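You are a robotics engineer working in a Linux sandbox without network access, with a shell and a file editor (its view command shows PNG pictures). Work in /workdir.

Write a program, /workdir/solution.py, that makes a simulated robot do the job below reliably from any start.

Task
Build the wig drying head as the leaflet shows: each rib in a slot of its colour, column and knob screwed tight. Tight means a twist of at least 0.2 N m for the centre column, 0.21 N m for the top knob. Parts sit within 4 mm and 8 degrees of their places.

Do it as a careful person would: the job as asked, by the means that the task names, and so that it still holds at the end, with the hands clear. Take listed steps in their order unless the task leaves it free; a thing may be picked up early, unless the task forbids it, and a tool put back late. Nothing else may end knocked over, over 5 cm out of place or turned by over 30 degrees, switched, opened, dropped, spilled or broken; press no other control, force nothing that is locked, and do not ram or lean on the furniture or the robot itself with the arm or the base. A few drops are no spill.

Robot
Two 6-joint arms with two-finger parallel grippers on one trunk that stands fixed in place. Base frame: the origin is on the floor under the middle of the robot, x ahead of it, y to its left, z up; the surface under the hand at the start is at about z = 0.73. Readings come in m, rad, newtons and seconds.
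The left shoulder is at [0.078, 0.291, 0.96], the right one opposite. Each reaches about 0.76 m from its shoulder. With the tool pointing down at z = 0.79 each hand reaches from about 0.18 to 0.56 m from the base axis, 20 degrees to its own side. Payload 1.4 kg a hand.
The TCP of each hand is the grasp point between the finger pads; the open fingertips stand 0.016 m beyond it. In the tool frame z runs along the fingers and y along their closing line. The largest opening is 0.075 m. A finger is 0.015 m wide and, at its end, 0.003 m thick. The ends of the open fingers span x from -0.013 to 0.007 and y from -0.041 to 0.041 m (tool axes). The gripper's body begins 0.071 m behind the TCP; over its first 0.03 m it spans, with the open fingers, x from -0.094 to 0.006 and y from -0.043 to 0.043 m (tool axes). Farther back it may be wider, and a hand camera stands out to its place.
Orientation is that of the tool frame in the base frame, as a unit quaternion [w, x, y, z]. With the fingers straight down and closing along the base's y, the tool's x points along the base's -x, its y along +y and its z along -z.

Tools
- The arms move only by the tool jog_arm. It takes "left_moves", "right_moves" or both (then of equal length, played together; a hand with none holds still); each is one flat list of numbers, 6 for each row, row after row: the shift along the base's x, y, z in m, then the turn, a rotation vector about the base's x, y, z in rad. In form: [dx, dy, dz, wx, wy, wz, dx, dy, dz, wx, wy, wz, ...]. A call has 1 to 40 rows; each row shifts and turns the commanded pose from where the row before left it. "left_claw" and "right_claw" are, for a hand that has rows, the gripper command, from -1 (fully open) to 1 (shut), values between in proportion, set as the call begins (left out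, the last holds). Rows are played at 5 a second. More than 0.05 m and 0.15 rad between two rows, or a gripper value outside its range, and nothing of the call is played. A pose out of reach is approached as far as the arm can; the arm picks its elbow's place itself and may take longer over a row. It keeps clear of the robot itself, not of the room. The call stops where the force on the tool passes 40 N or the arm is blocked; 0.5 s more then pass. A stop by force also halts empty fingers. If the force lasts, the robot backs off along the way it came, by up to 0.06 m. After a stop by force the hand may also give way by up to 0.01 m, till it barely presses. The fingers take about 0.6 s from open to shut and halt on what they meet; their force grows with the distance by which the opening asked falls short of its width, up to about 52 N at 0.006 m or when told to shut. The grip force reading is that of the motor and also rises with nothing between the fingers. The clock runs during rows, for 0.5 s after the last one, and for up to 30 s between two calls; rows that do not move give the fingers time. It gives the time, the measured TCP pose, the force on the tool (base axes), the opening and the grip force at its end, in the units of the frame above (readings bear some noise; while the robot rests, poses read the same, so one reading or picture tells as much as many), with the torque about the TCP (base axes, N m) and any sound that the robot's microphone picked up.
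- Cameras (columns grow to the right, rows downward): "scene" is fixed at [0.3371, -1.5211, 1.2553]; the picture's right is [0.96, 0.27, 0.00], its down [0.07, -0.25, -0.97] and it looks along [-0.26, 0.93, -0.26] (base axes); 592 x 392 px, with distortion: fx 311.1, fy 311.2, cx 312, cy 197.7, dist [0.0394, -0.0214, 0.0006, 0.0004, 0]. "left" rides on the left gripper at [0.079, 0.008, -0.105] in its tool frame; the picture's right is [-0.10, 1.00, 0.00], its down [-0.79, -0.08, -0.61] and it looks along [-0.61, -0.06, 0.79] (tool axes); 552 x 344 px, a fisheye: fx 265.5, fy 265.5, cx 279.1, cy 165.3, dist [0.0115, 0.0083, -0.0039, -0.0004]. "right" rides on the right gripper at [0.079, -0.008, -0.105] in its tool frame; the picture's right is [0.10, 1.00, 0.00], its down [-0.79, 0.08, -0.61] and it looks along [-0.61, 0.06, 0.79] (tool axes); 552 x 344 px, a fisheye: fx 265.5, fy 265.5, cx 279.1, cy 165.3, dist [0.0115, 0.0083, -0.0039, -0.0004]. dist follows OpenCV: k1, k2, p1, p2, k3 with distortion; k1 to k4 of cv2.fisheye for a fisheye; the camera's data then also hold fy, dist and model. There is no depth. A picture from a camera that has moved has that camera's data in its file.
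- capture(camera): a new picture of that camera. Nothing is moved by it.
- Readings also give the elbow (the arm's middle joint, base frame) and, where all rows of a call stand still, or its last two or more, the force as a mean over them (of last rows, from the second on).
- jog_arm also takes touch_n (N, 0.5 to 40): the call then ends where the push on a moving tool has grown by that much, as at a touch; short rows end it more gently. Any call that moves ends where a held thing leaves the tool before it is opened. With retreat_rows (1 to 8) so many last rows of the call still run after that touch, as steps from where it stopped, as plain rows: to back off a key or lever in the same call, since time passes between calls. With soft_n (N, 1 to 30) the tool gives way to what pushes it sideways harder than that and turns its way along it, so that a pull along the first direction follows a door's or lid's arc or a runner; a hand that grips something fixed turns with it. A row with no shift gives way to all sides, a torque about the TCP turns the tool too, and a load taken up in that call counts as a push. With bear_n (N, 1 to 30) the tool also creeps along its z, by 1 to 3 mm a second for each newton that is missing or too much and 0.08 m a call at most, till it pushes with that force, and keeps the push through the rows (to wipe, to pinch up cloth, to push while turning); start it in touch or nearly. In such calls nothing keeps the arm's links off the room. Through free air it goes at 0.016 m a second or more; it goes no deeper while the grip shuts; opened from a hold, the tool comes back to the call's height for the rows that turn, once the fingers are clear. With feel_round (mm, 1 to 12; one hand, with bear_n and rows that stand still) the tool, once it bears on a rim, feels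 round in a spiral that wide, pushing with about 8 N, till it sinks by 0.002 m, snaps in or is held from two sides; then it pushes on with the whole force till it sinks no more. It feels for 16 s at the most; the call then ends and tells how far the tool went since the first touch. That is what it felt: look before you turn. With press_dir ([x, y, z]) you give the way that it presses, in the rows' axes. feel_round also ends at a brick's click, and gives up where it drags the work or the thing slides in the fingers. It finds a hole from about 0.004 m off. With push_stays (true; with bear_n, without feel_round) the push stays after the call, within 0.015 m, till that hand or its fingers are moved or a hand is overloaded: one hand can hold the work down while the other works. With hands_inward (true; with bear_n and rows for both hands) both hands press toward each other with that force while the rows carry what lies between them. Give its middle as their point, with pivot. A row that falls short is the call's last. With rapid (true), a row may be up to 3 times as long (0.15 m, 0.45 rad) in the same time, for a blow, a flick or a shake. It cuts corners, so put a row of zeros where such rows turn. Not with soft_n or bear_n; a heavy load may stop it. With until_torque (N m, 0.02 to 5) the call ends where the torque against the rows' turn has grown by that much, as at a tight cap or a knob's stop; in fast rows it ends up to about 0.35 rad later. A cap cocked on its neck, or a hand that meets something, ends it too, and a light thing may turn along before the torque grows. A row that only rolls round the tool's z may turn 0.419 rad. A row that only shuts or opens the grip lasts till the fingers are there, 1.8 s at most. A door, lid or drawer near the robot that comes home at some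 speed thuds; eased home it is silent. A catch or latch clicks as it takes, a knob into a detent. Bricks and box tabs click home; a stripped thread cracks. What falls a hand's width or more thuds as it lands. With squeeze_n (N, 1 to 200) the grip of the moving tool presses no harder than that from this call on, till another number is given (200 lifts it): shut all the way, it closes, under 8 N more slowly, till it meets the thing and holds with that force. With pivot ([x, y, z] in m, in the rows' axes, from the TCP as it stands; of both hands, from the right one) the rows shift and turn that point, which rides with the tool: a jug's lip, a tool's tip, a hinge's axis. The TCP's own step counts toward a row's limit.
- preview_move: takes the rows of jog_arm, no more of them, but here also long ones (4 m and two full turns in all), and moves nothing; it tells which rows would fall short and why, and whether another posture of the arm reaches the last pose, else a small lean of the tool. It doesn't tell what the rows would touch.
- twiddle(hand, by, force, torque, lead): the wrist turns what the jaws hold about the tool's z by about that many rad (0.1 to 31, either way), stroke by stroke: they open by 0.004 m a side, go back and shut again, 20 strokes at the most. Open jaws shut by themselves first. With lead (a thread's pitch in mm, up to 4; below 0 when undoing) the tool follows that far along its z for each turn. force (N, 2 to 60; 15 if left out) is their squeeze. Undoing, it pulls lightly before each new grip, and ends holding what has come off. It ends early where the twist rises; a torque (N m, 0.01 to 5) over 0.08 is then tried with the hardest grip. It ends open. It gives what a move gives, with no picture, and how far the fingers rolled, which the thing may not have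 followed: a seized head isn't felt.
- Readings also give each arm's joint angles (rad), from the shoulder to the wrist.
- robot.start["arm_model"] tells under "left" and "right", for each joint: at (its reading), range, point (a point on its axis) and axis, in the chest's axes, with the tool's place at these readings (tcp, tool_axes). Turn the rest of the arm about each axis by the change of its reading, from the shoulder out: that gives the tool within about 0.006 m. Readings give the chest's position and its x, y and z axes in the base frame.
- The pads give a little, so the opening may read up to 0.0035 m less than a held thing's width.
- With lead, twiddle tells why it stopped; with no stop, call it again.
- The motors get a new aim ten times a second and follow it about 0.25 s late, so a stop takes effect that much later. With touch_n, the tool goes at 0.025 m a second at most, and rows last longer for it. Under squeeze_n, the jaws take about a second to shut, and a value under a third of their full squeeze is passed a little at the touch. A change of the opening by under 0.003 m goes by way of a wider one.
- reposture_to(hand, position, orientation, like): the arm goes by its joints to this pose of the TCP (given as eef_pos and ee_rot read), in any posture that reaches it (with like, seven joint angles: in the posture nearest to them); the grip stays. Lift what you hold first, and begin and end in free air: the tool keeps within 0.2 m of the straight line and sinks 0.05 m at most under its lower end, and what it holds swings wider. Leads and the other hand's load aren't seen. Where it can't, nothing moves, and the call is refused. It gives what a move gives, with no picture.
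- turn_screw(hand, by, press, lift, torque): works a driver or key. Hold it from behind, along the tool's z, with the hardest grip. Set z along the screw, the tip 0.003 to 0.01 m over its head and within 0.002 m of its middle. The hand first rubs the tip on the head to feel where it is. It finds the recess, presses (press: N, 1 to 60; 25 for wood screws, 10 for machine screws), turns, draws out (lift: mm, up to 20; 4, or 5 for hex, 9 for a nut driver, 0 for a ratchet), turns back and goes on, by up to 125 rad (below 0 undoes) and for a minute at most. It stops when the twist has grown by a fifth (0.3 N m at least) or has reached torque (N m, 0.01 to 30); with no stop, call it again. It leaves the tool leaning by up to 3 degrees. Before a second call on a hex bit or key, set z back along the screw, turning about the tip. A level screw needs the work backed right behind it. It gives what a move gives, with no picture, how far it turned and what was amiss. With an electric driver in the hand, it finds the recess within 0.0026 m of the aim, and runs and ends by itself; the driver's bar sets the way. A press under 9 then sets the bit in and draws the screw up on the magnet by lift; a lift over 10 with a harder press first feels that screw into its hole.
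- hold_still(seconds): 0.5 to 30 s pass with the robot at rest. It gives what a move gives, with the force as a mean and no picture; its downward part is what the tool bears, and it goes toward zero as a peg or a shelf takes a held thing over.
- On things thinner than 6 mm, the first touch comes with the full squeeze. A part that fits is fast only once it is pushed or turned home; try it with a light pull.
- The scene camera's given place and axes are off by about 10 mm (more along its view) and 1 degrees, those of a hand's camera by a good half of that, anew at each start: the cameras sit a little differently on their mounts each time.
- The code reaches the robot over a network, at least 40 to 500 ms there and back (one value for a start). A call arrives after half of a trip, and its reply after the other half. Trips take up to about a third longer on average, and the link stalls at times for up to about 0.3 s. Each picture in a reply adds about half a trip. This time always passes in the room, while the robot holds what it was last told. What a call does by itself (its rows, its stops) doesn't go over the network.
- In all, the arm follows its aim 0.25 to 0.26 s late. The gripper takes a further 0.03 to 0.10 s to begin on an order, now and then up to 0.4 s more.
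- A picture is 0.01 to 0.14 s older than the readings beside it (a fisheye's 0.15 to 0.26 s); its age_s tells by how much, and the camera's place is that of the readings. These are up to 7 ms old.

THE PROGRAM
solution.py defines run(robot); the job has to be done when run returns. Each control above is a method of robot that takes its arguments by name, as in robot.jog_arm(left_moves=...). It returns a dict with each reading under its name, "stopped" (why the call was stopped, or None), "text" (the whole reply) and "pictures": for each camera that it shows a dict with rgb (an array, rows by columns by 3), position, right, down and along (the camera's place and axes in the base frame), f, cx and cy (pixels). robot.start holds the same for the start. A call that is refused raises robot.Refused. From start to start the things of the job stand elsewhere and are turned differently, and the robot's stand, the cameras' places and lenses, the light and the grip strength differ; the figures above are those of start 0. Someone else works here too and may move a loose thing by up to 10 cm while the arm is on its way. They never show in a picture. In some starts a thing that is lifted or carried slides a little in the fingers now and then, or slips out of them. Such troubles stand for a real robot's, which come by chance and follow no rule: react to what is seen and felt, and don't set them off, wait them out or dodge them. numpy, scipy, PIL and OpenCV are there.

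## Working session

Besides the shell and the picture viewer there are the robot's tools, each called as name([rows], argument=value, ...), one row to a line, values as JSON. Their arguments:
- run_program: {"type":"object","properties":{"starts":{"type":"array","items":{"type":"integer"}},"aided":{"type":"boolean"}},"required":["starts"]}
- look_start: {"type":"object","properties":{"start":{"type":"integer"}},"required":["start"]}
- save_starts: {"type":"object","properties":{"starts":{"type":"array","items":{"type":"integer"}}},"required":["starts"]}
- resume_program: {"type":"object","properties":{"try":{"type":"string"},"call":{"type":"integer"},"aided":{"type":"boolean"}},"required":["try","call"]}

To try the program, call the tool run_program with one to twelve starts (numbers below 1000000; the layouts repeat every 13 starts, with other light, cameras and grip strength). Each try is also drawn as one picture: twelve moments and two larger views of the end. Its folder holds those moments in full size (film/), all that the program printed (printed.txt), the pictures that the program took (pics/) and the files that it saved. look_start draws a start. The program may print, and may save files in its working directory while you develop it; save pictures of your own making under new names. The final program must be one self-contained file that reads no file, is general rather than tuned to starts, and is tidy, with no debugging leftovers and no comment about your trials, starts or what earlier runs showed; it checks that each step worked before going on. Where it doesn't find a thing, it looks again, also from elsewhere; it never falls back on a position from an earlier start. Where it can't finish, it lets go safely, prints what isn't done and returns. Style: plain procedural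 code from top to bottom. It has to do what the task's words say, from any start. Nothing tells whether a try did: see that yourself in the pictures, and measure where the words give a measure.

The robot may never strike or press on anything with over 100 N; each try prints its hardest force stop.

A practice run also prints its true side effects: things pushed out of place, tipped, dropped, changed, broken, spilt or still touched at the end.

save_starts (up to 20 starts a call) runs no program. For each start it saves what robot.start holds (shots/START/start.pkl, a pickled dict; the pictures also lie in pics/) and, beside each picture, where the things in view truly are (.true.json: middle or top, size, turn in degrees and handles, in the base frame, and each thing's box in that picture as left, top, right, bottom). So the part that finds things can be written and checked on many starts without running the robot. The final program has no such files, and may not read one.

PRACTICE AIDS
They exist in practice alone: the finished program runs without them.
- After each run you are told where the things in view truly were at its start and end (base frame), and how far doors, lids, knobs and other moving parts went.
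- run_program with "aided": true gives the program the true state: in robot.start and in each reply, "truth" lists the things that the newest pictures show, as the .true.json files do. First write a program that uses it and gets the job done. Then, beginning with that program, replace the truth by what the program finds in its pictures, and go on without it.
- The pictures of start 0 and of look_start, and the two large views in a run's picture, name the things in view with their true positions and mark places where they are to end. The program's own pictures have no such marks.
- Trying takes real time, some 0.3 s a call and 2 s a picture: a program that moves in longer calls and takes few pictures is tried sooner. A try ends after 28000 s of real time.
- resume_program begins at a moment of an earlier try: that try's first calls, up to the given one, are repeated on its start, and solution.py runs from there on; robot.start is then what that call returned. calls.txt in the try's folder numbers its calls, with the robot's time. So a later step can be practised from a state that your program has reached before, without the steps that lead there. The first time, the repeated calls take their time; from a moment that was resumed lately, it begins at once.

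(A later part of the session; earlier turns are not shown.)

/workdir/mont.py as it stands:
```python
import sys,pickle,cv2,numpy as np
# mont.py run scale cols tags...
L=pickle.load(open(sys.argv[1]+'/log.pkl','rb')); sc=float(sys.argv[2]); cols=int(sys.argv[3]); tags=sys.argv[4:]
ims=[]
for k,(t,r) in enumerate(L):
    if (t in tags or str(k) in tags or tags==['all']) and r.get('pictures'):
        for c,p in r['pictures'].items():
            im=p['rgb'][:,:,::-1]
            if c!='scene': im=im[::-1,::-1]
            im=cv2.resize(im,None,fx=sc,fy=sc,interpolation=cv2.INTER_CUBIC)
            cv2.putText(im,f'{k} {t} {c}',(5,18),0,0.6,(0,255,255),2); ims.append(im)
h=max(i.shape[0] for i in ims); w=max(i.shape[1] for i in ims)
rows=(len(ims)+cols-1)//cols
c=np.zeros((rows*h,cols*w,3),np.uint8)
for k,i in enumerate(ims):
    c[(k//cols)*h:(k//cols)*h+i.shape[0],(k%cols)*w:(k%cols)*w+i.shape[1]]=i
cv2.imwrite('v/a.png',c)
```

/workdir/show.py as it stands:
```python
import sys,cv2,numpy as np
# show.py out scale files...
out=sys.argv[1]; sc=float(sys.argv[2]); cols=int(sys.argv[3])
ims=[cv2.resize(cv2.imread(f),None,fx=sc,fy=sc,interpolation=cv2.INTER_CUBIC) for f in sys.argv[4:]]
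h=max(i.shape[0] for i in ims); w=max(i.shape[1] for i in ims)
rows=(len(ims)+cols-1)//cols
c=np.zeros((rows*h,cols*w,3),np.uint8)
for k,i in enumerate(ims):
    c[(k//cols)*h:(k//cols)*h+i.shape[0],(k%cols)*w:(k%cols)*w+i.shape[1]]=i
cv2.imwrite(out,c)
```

View /workdir/v/a.png

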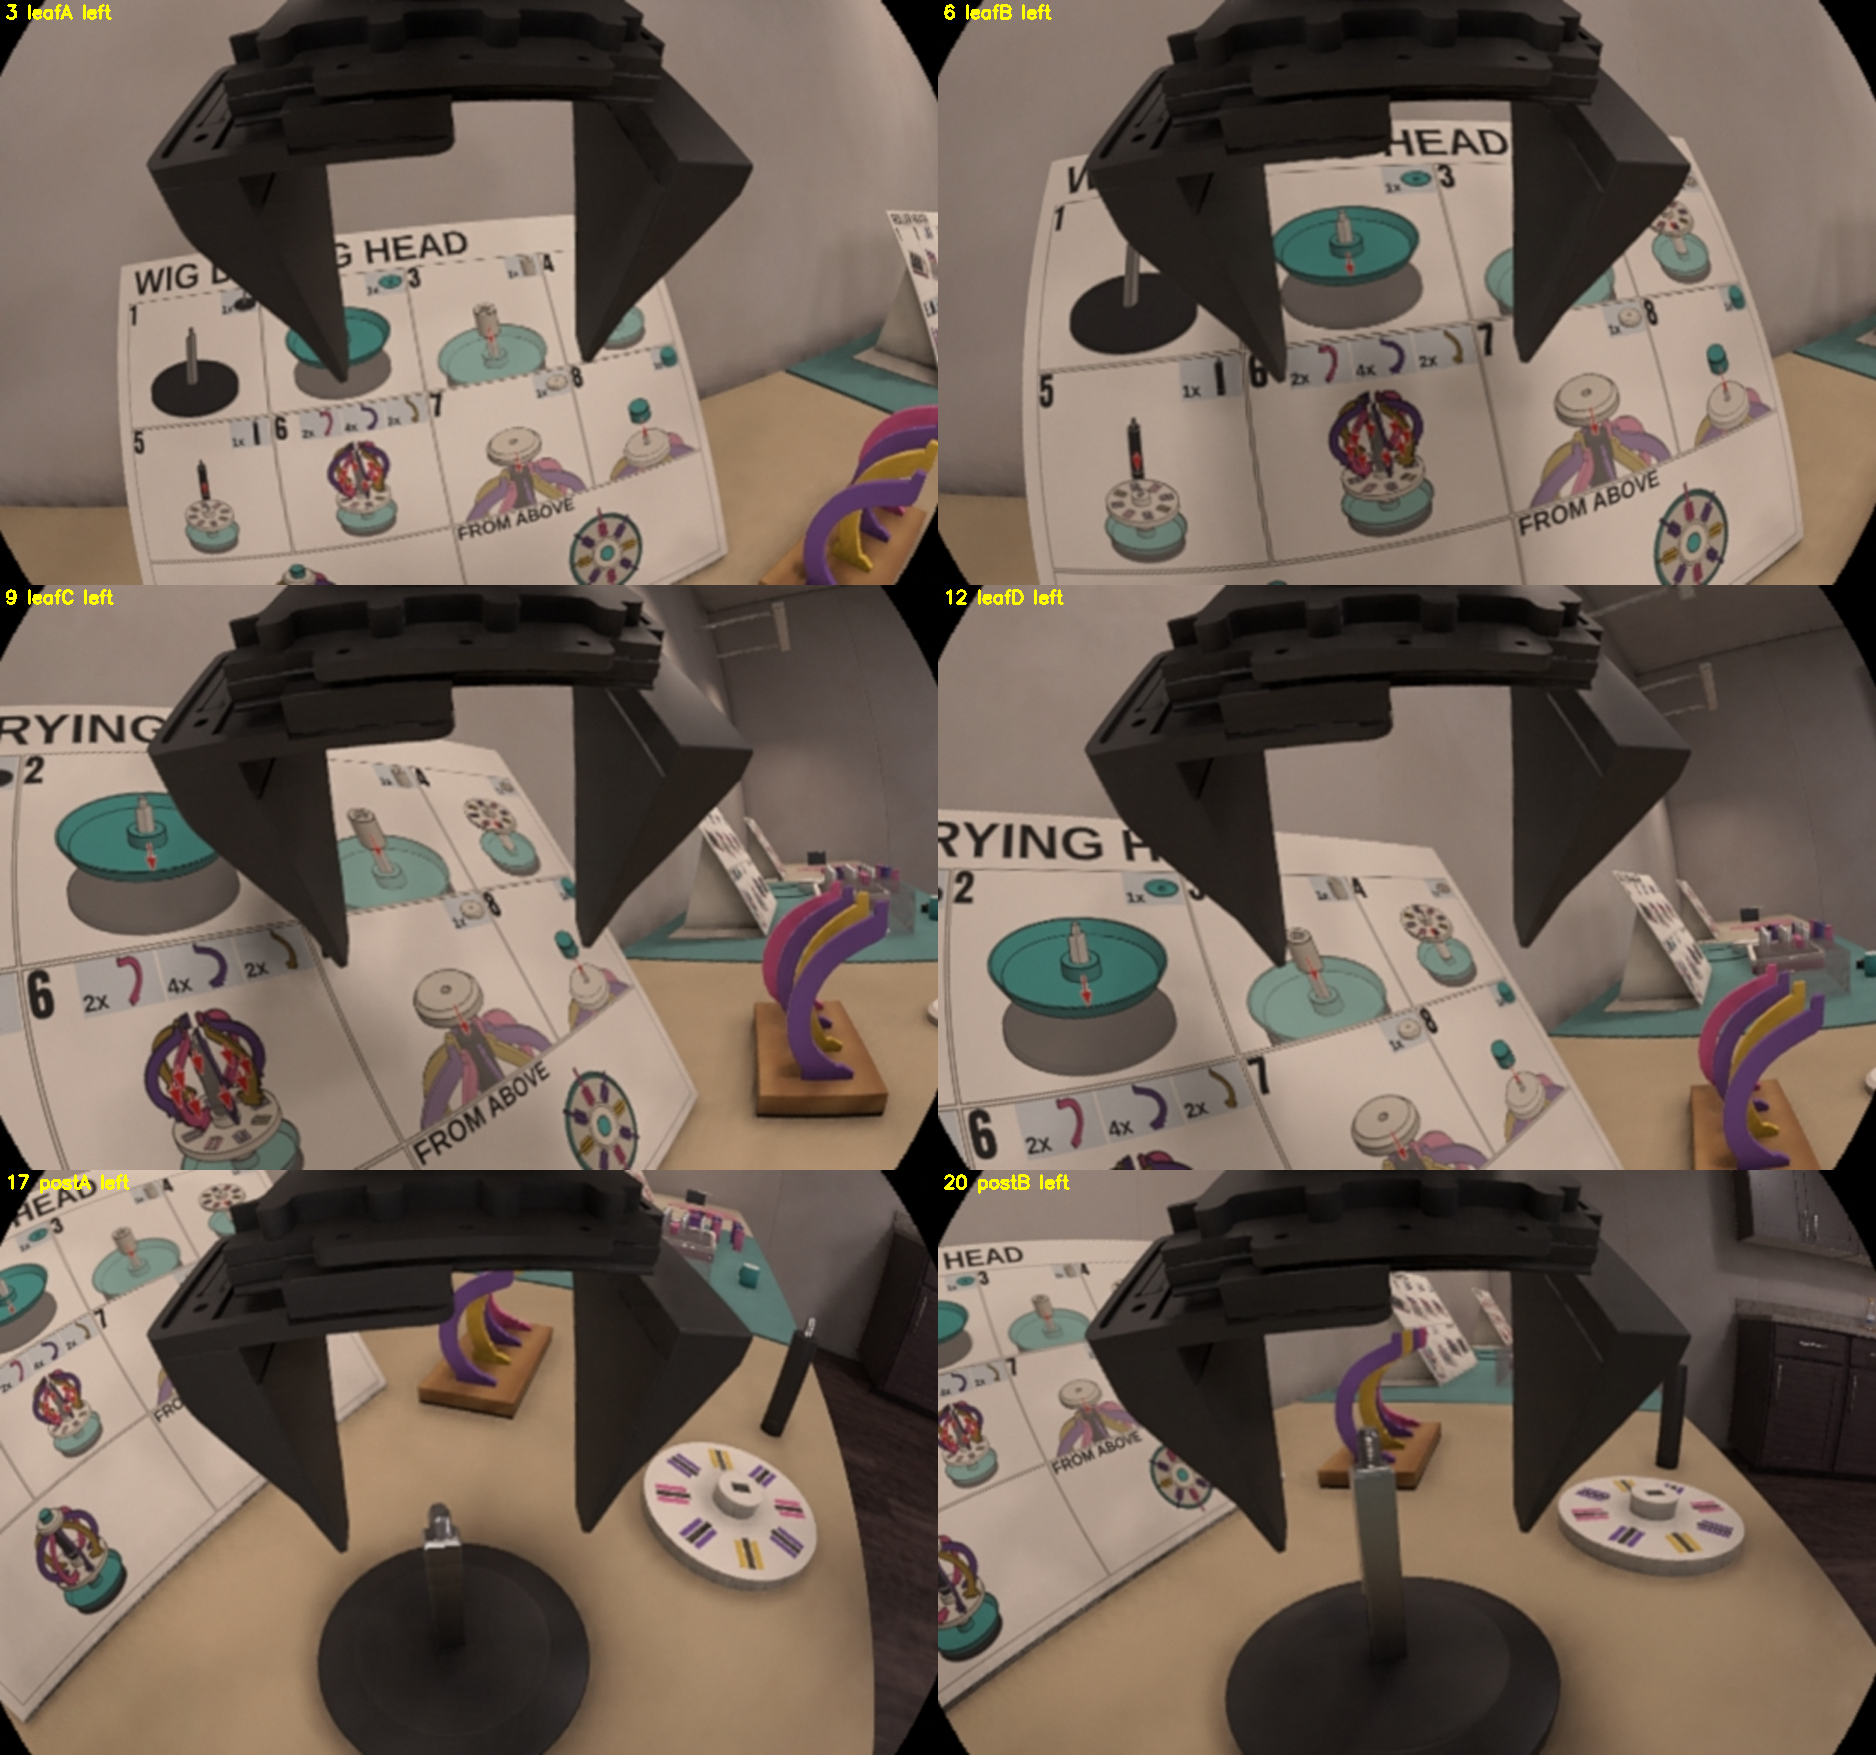

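```bash
cd /workdir; python3 mont.py runs/003_start0 1.7 2 postC ribA ribB ribC dishA sleeveA; cp v/a.png v/b.png;  python3 mont.py runs/003_start0 1.7 2 knobA park hubA hubB hubC colA; cp v/a.png v/c.png; python3 mont.py runs/003_start0 1.7 2 colB crownA rib2A postD side
```

```text
(no output)
```

View /workdir/v/b.png

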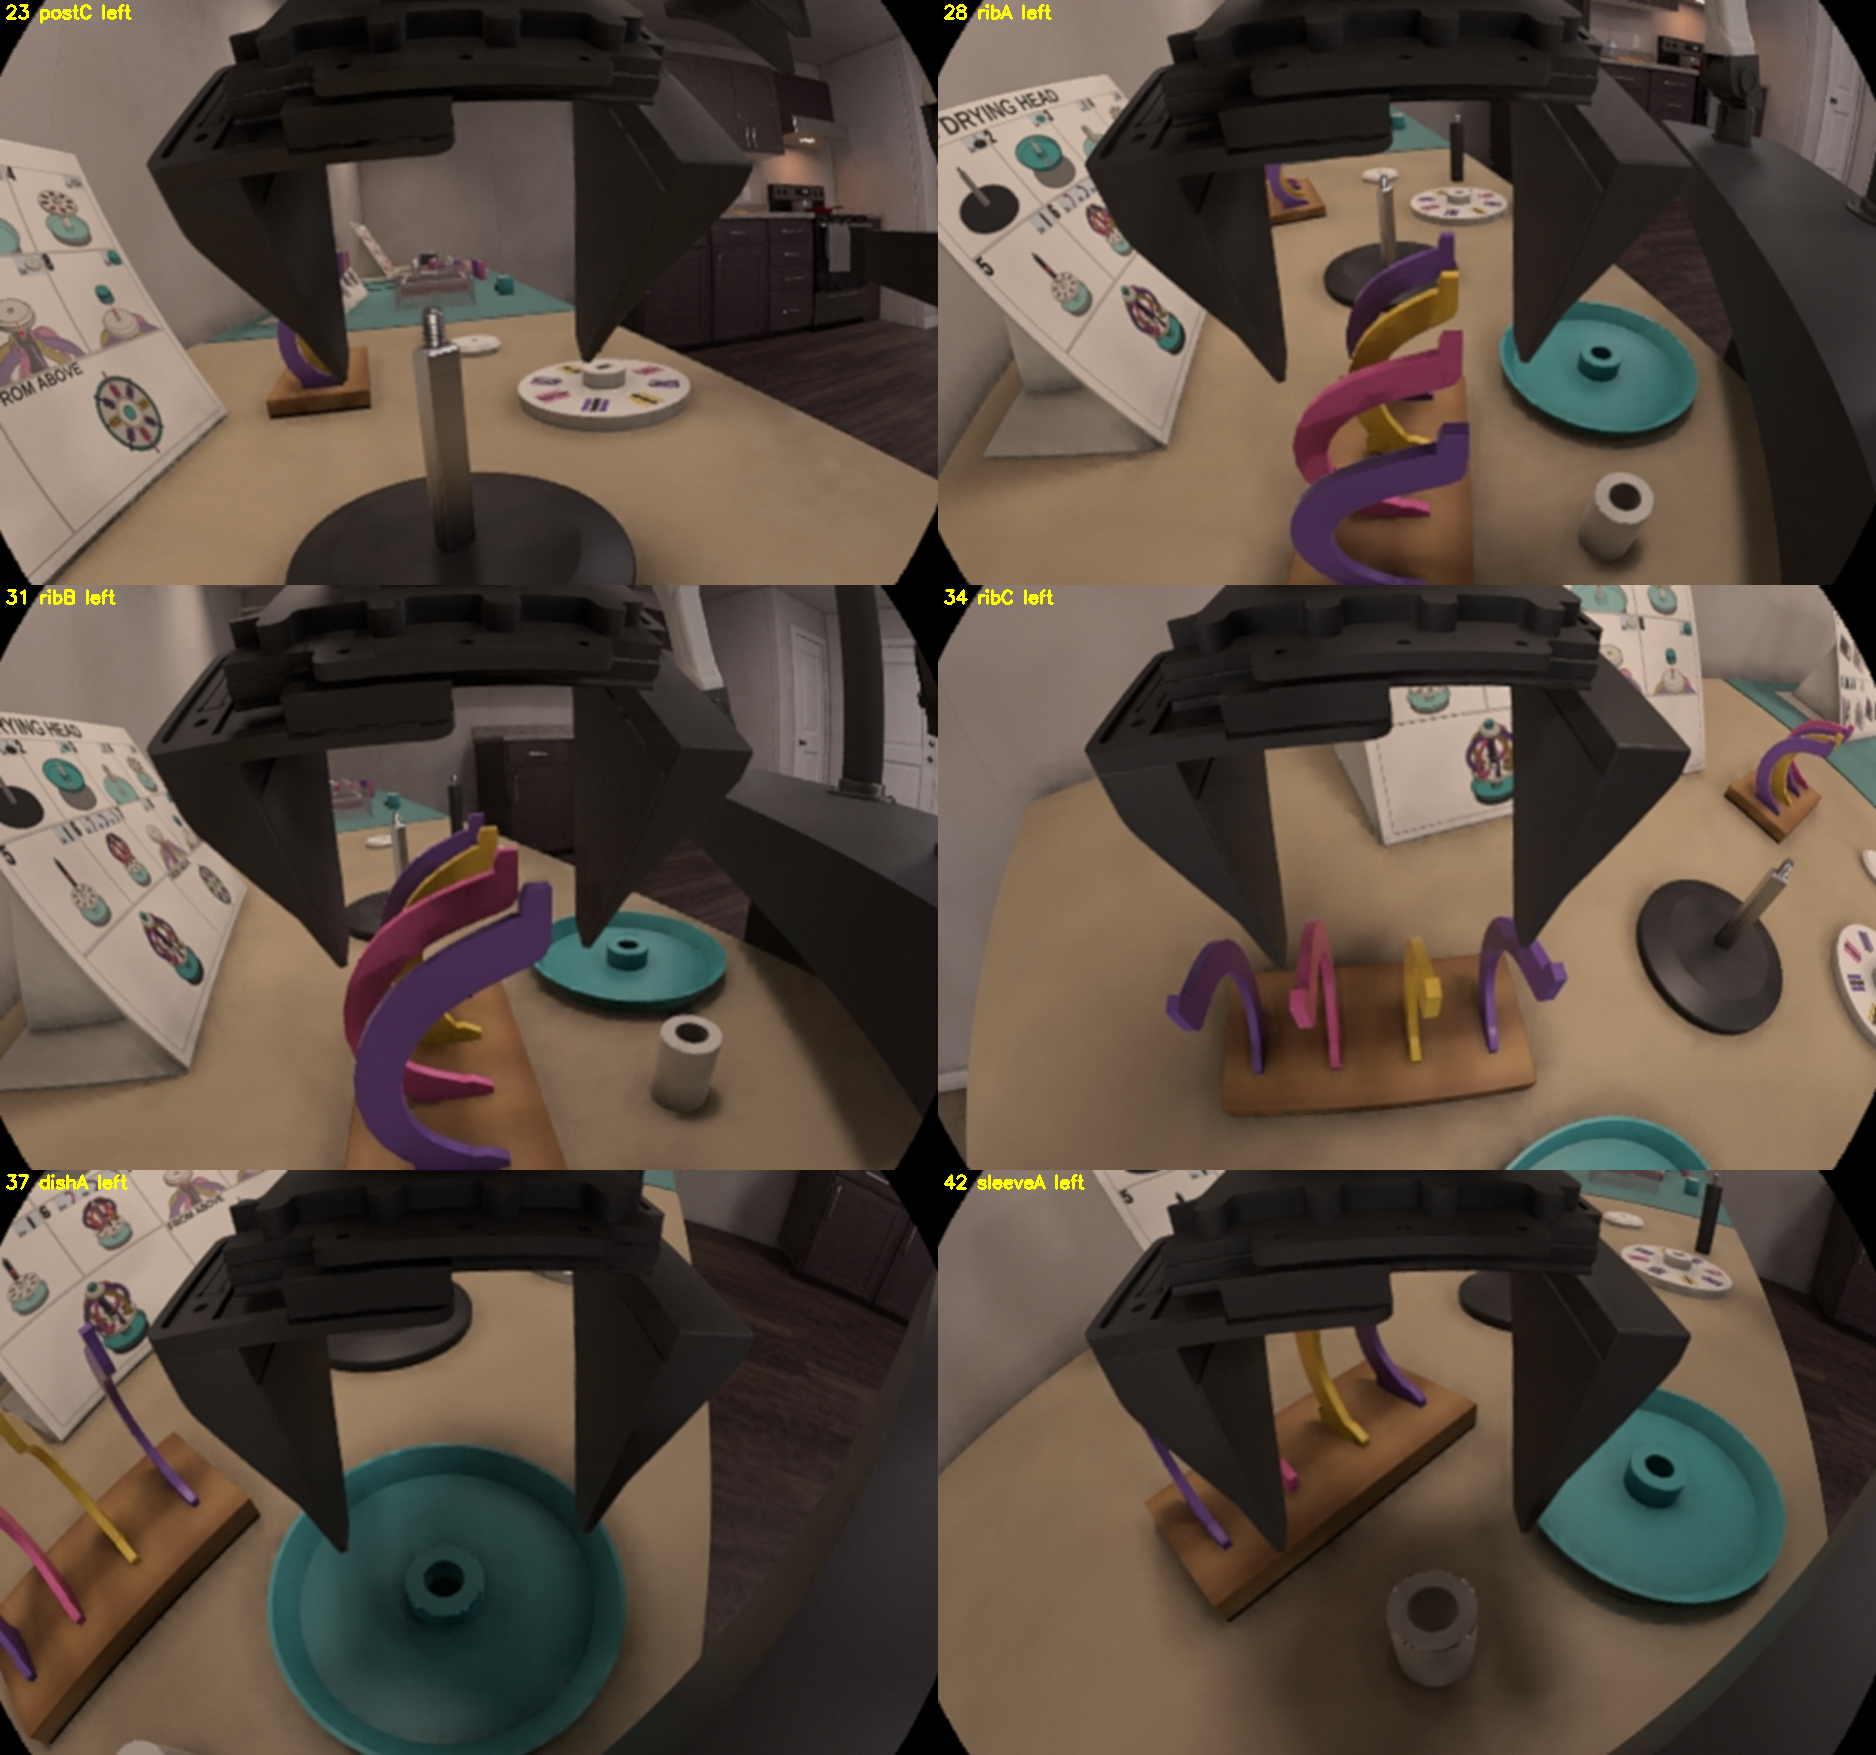

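View /workdir/v/c.png

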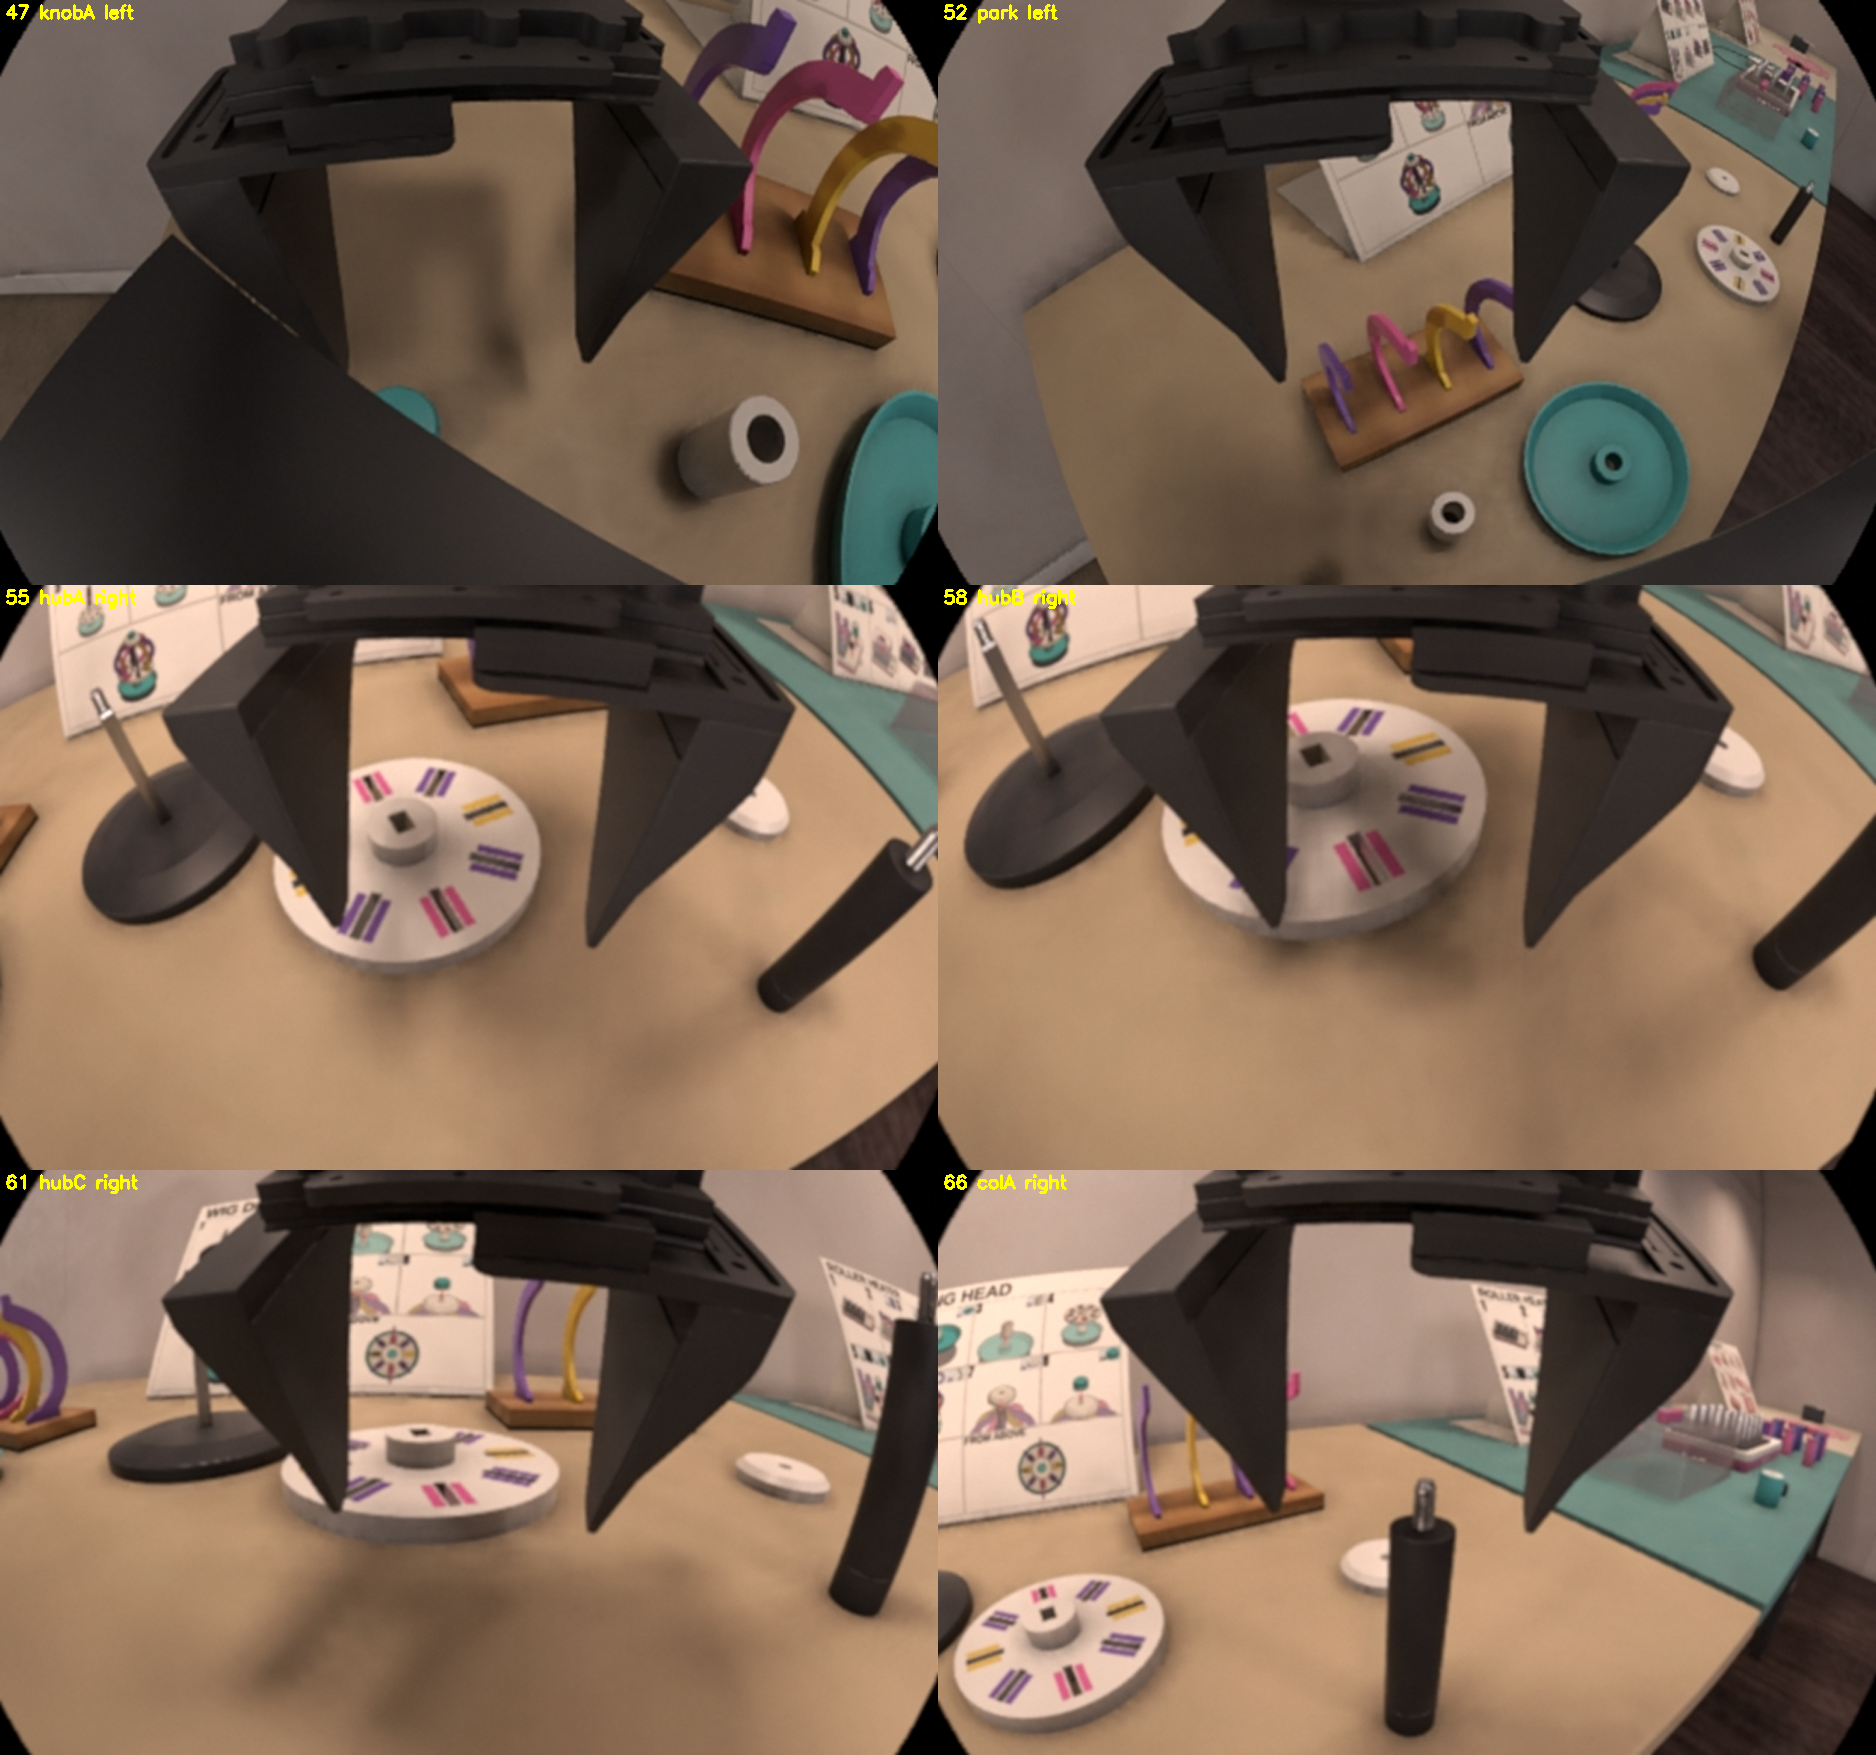

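View /workdir/v/a.png

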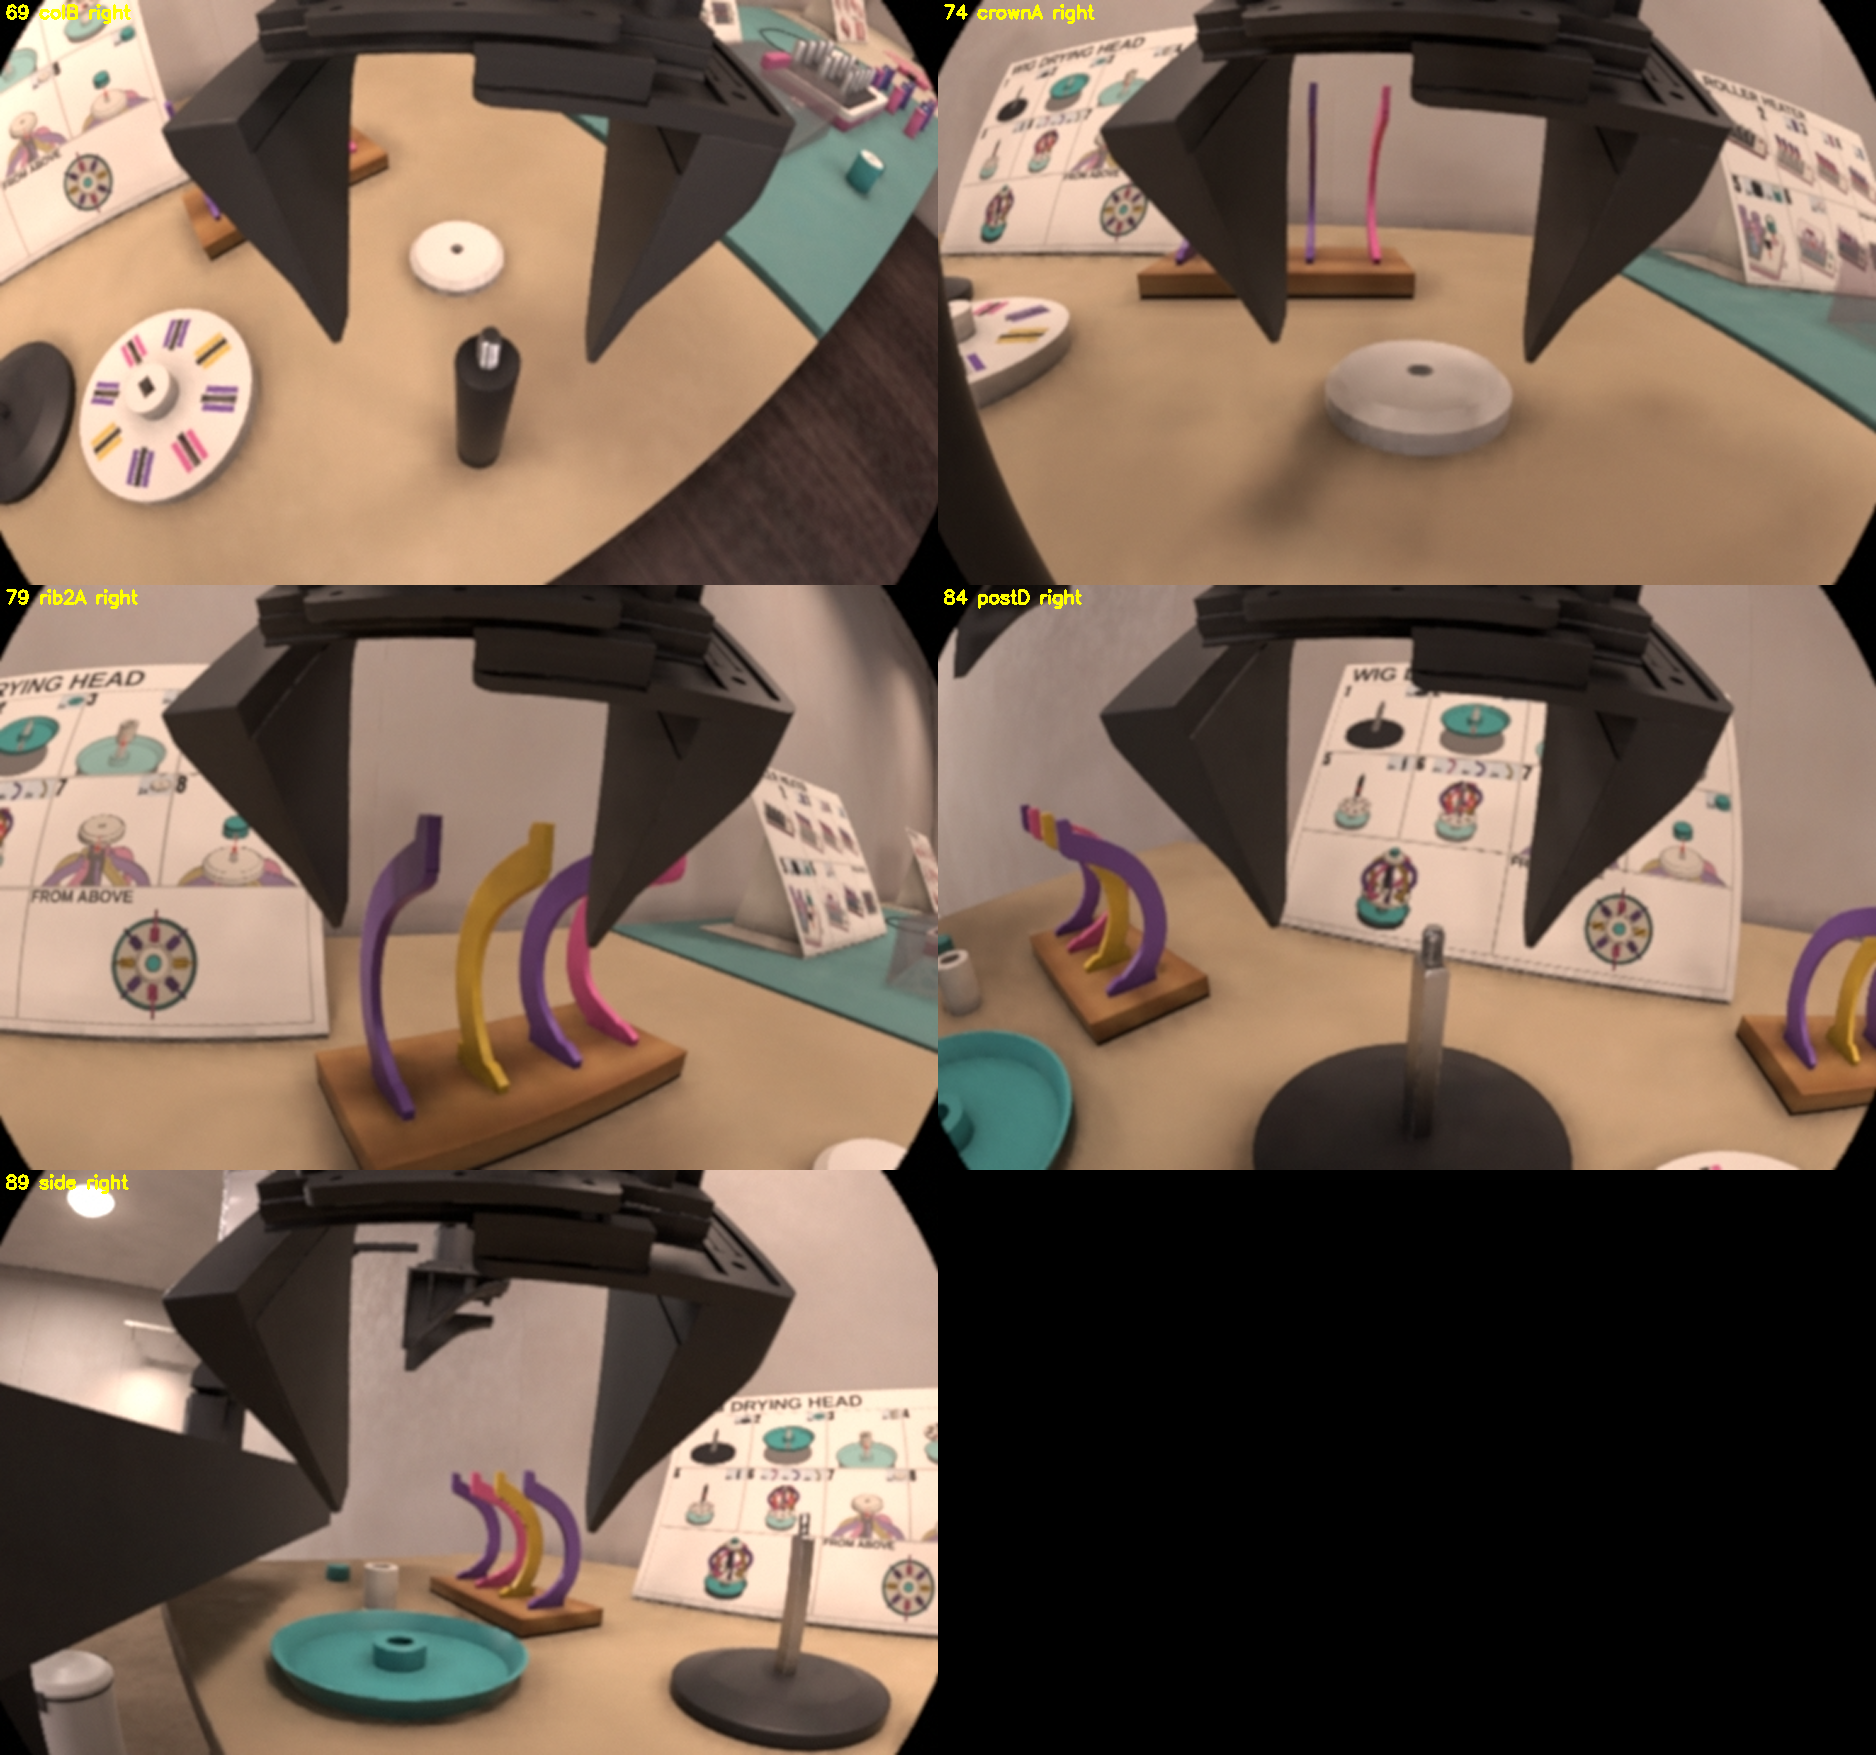

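```bash
cd /workdir; cat > crop.py <<'E'
import sys,pickle,cv2,numpy as np
# crop.py run  idx:x0,y0,w,h:scale ...   (coords in the 180deg-rotated picture)
L=pickle.load(open(sys.argv[1]+'/log.pkl','rb'))
ims=[]
for a in sys.argv[2:]:
    k,b,sc=a.split(':'); x,y,w,h=map(int,b.split(',')); sc=float(sc)
    (c,p),=L[int(k)][1]['pictures'].items()
    im=p['rgb'][:,:,::-1]
    if c!='scene': im=im[::-1,::-1]
    ims.append(cv2.resize(im[y:y+h,x:x+w],None,fx=sc,fy=sc,interpolation=cv2.INTER_CUBIC))
H=max(i.shape[0] for i in ims)
cv2.imwrite('v/a.png',np.hstack([np.pad(i,((0,H-i.shape[0]),(0,4),(0,0))) for i in ims]))
E
python3 crop.py runs/003_start0 58:190,60,150,140:7 23:230,165,60,70:10
```

```text
(no output)
```

View /workdir/v/a.png

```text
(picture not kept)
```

```bash
cd /workdir; python3 show.py v/b.png 0.85 4 $(for s in 1 2 3 4 5 6 7 8 9 10 11 12; do echo shots/$s/pics/000_left.png shots/$s/pics/000_right.png; done)
```

```text
(no output)
```

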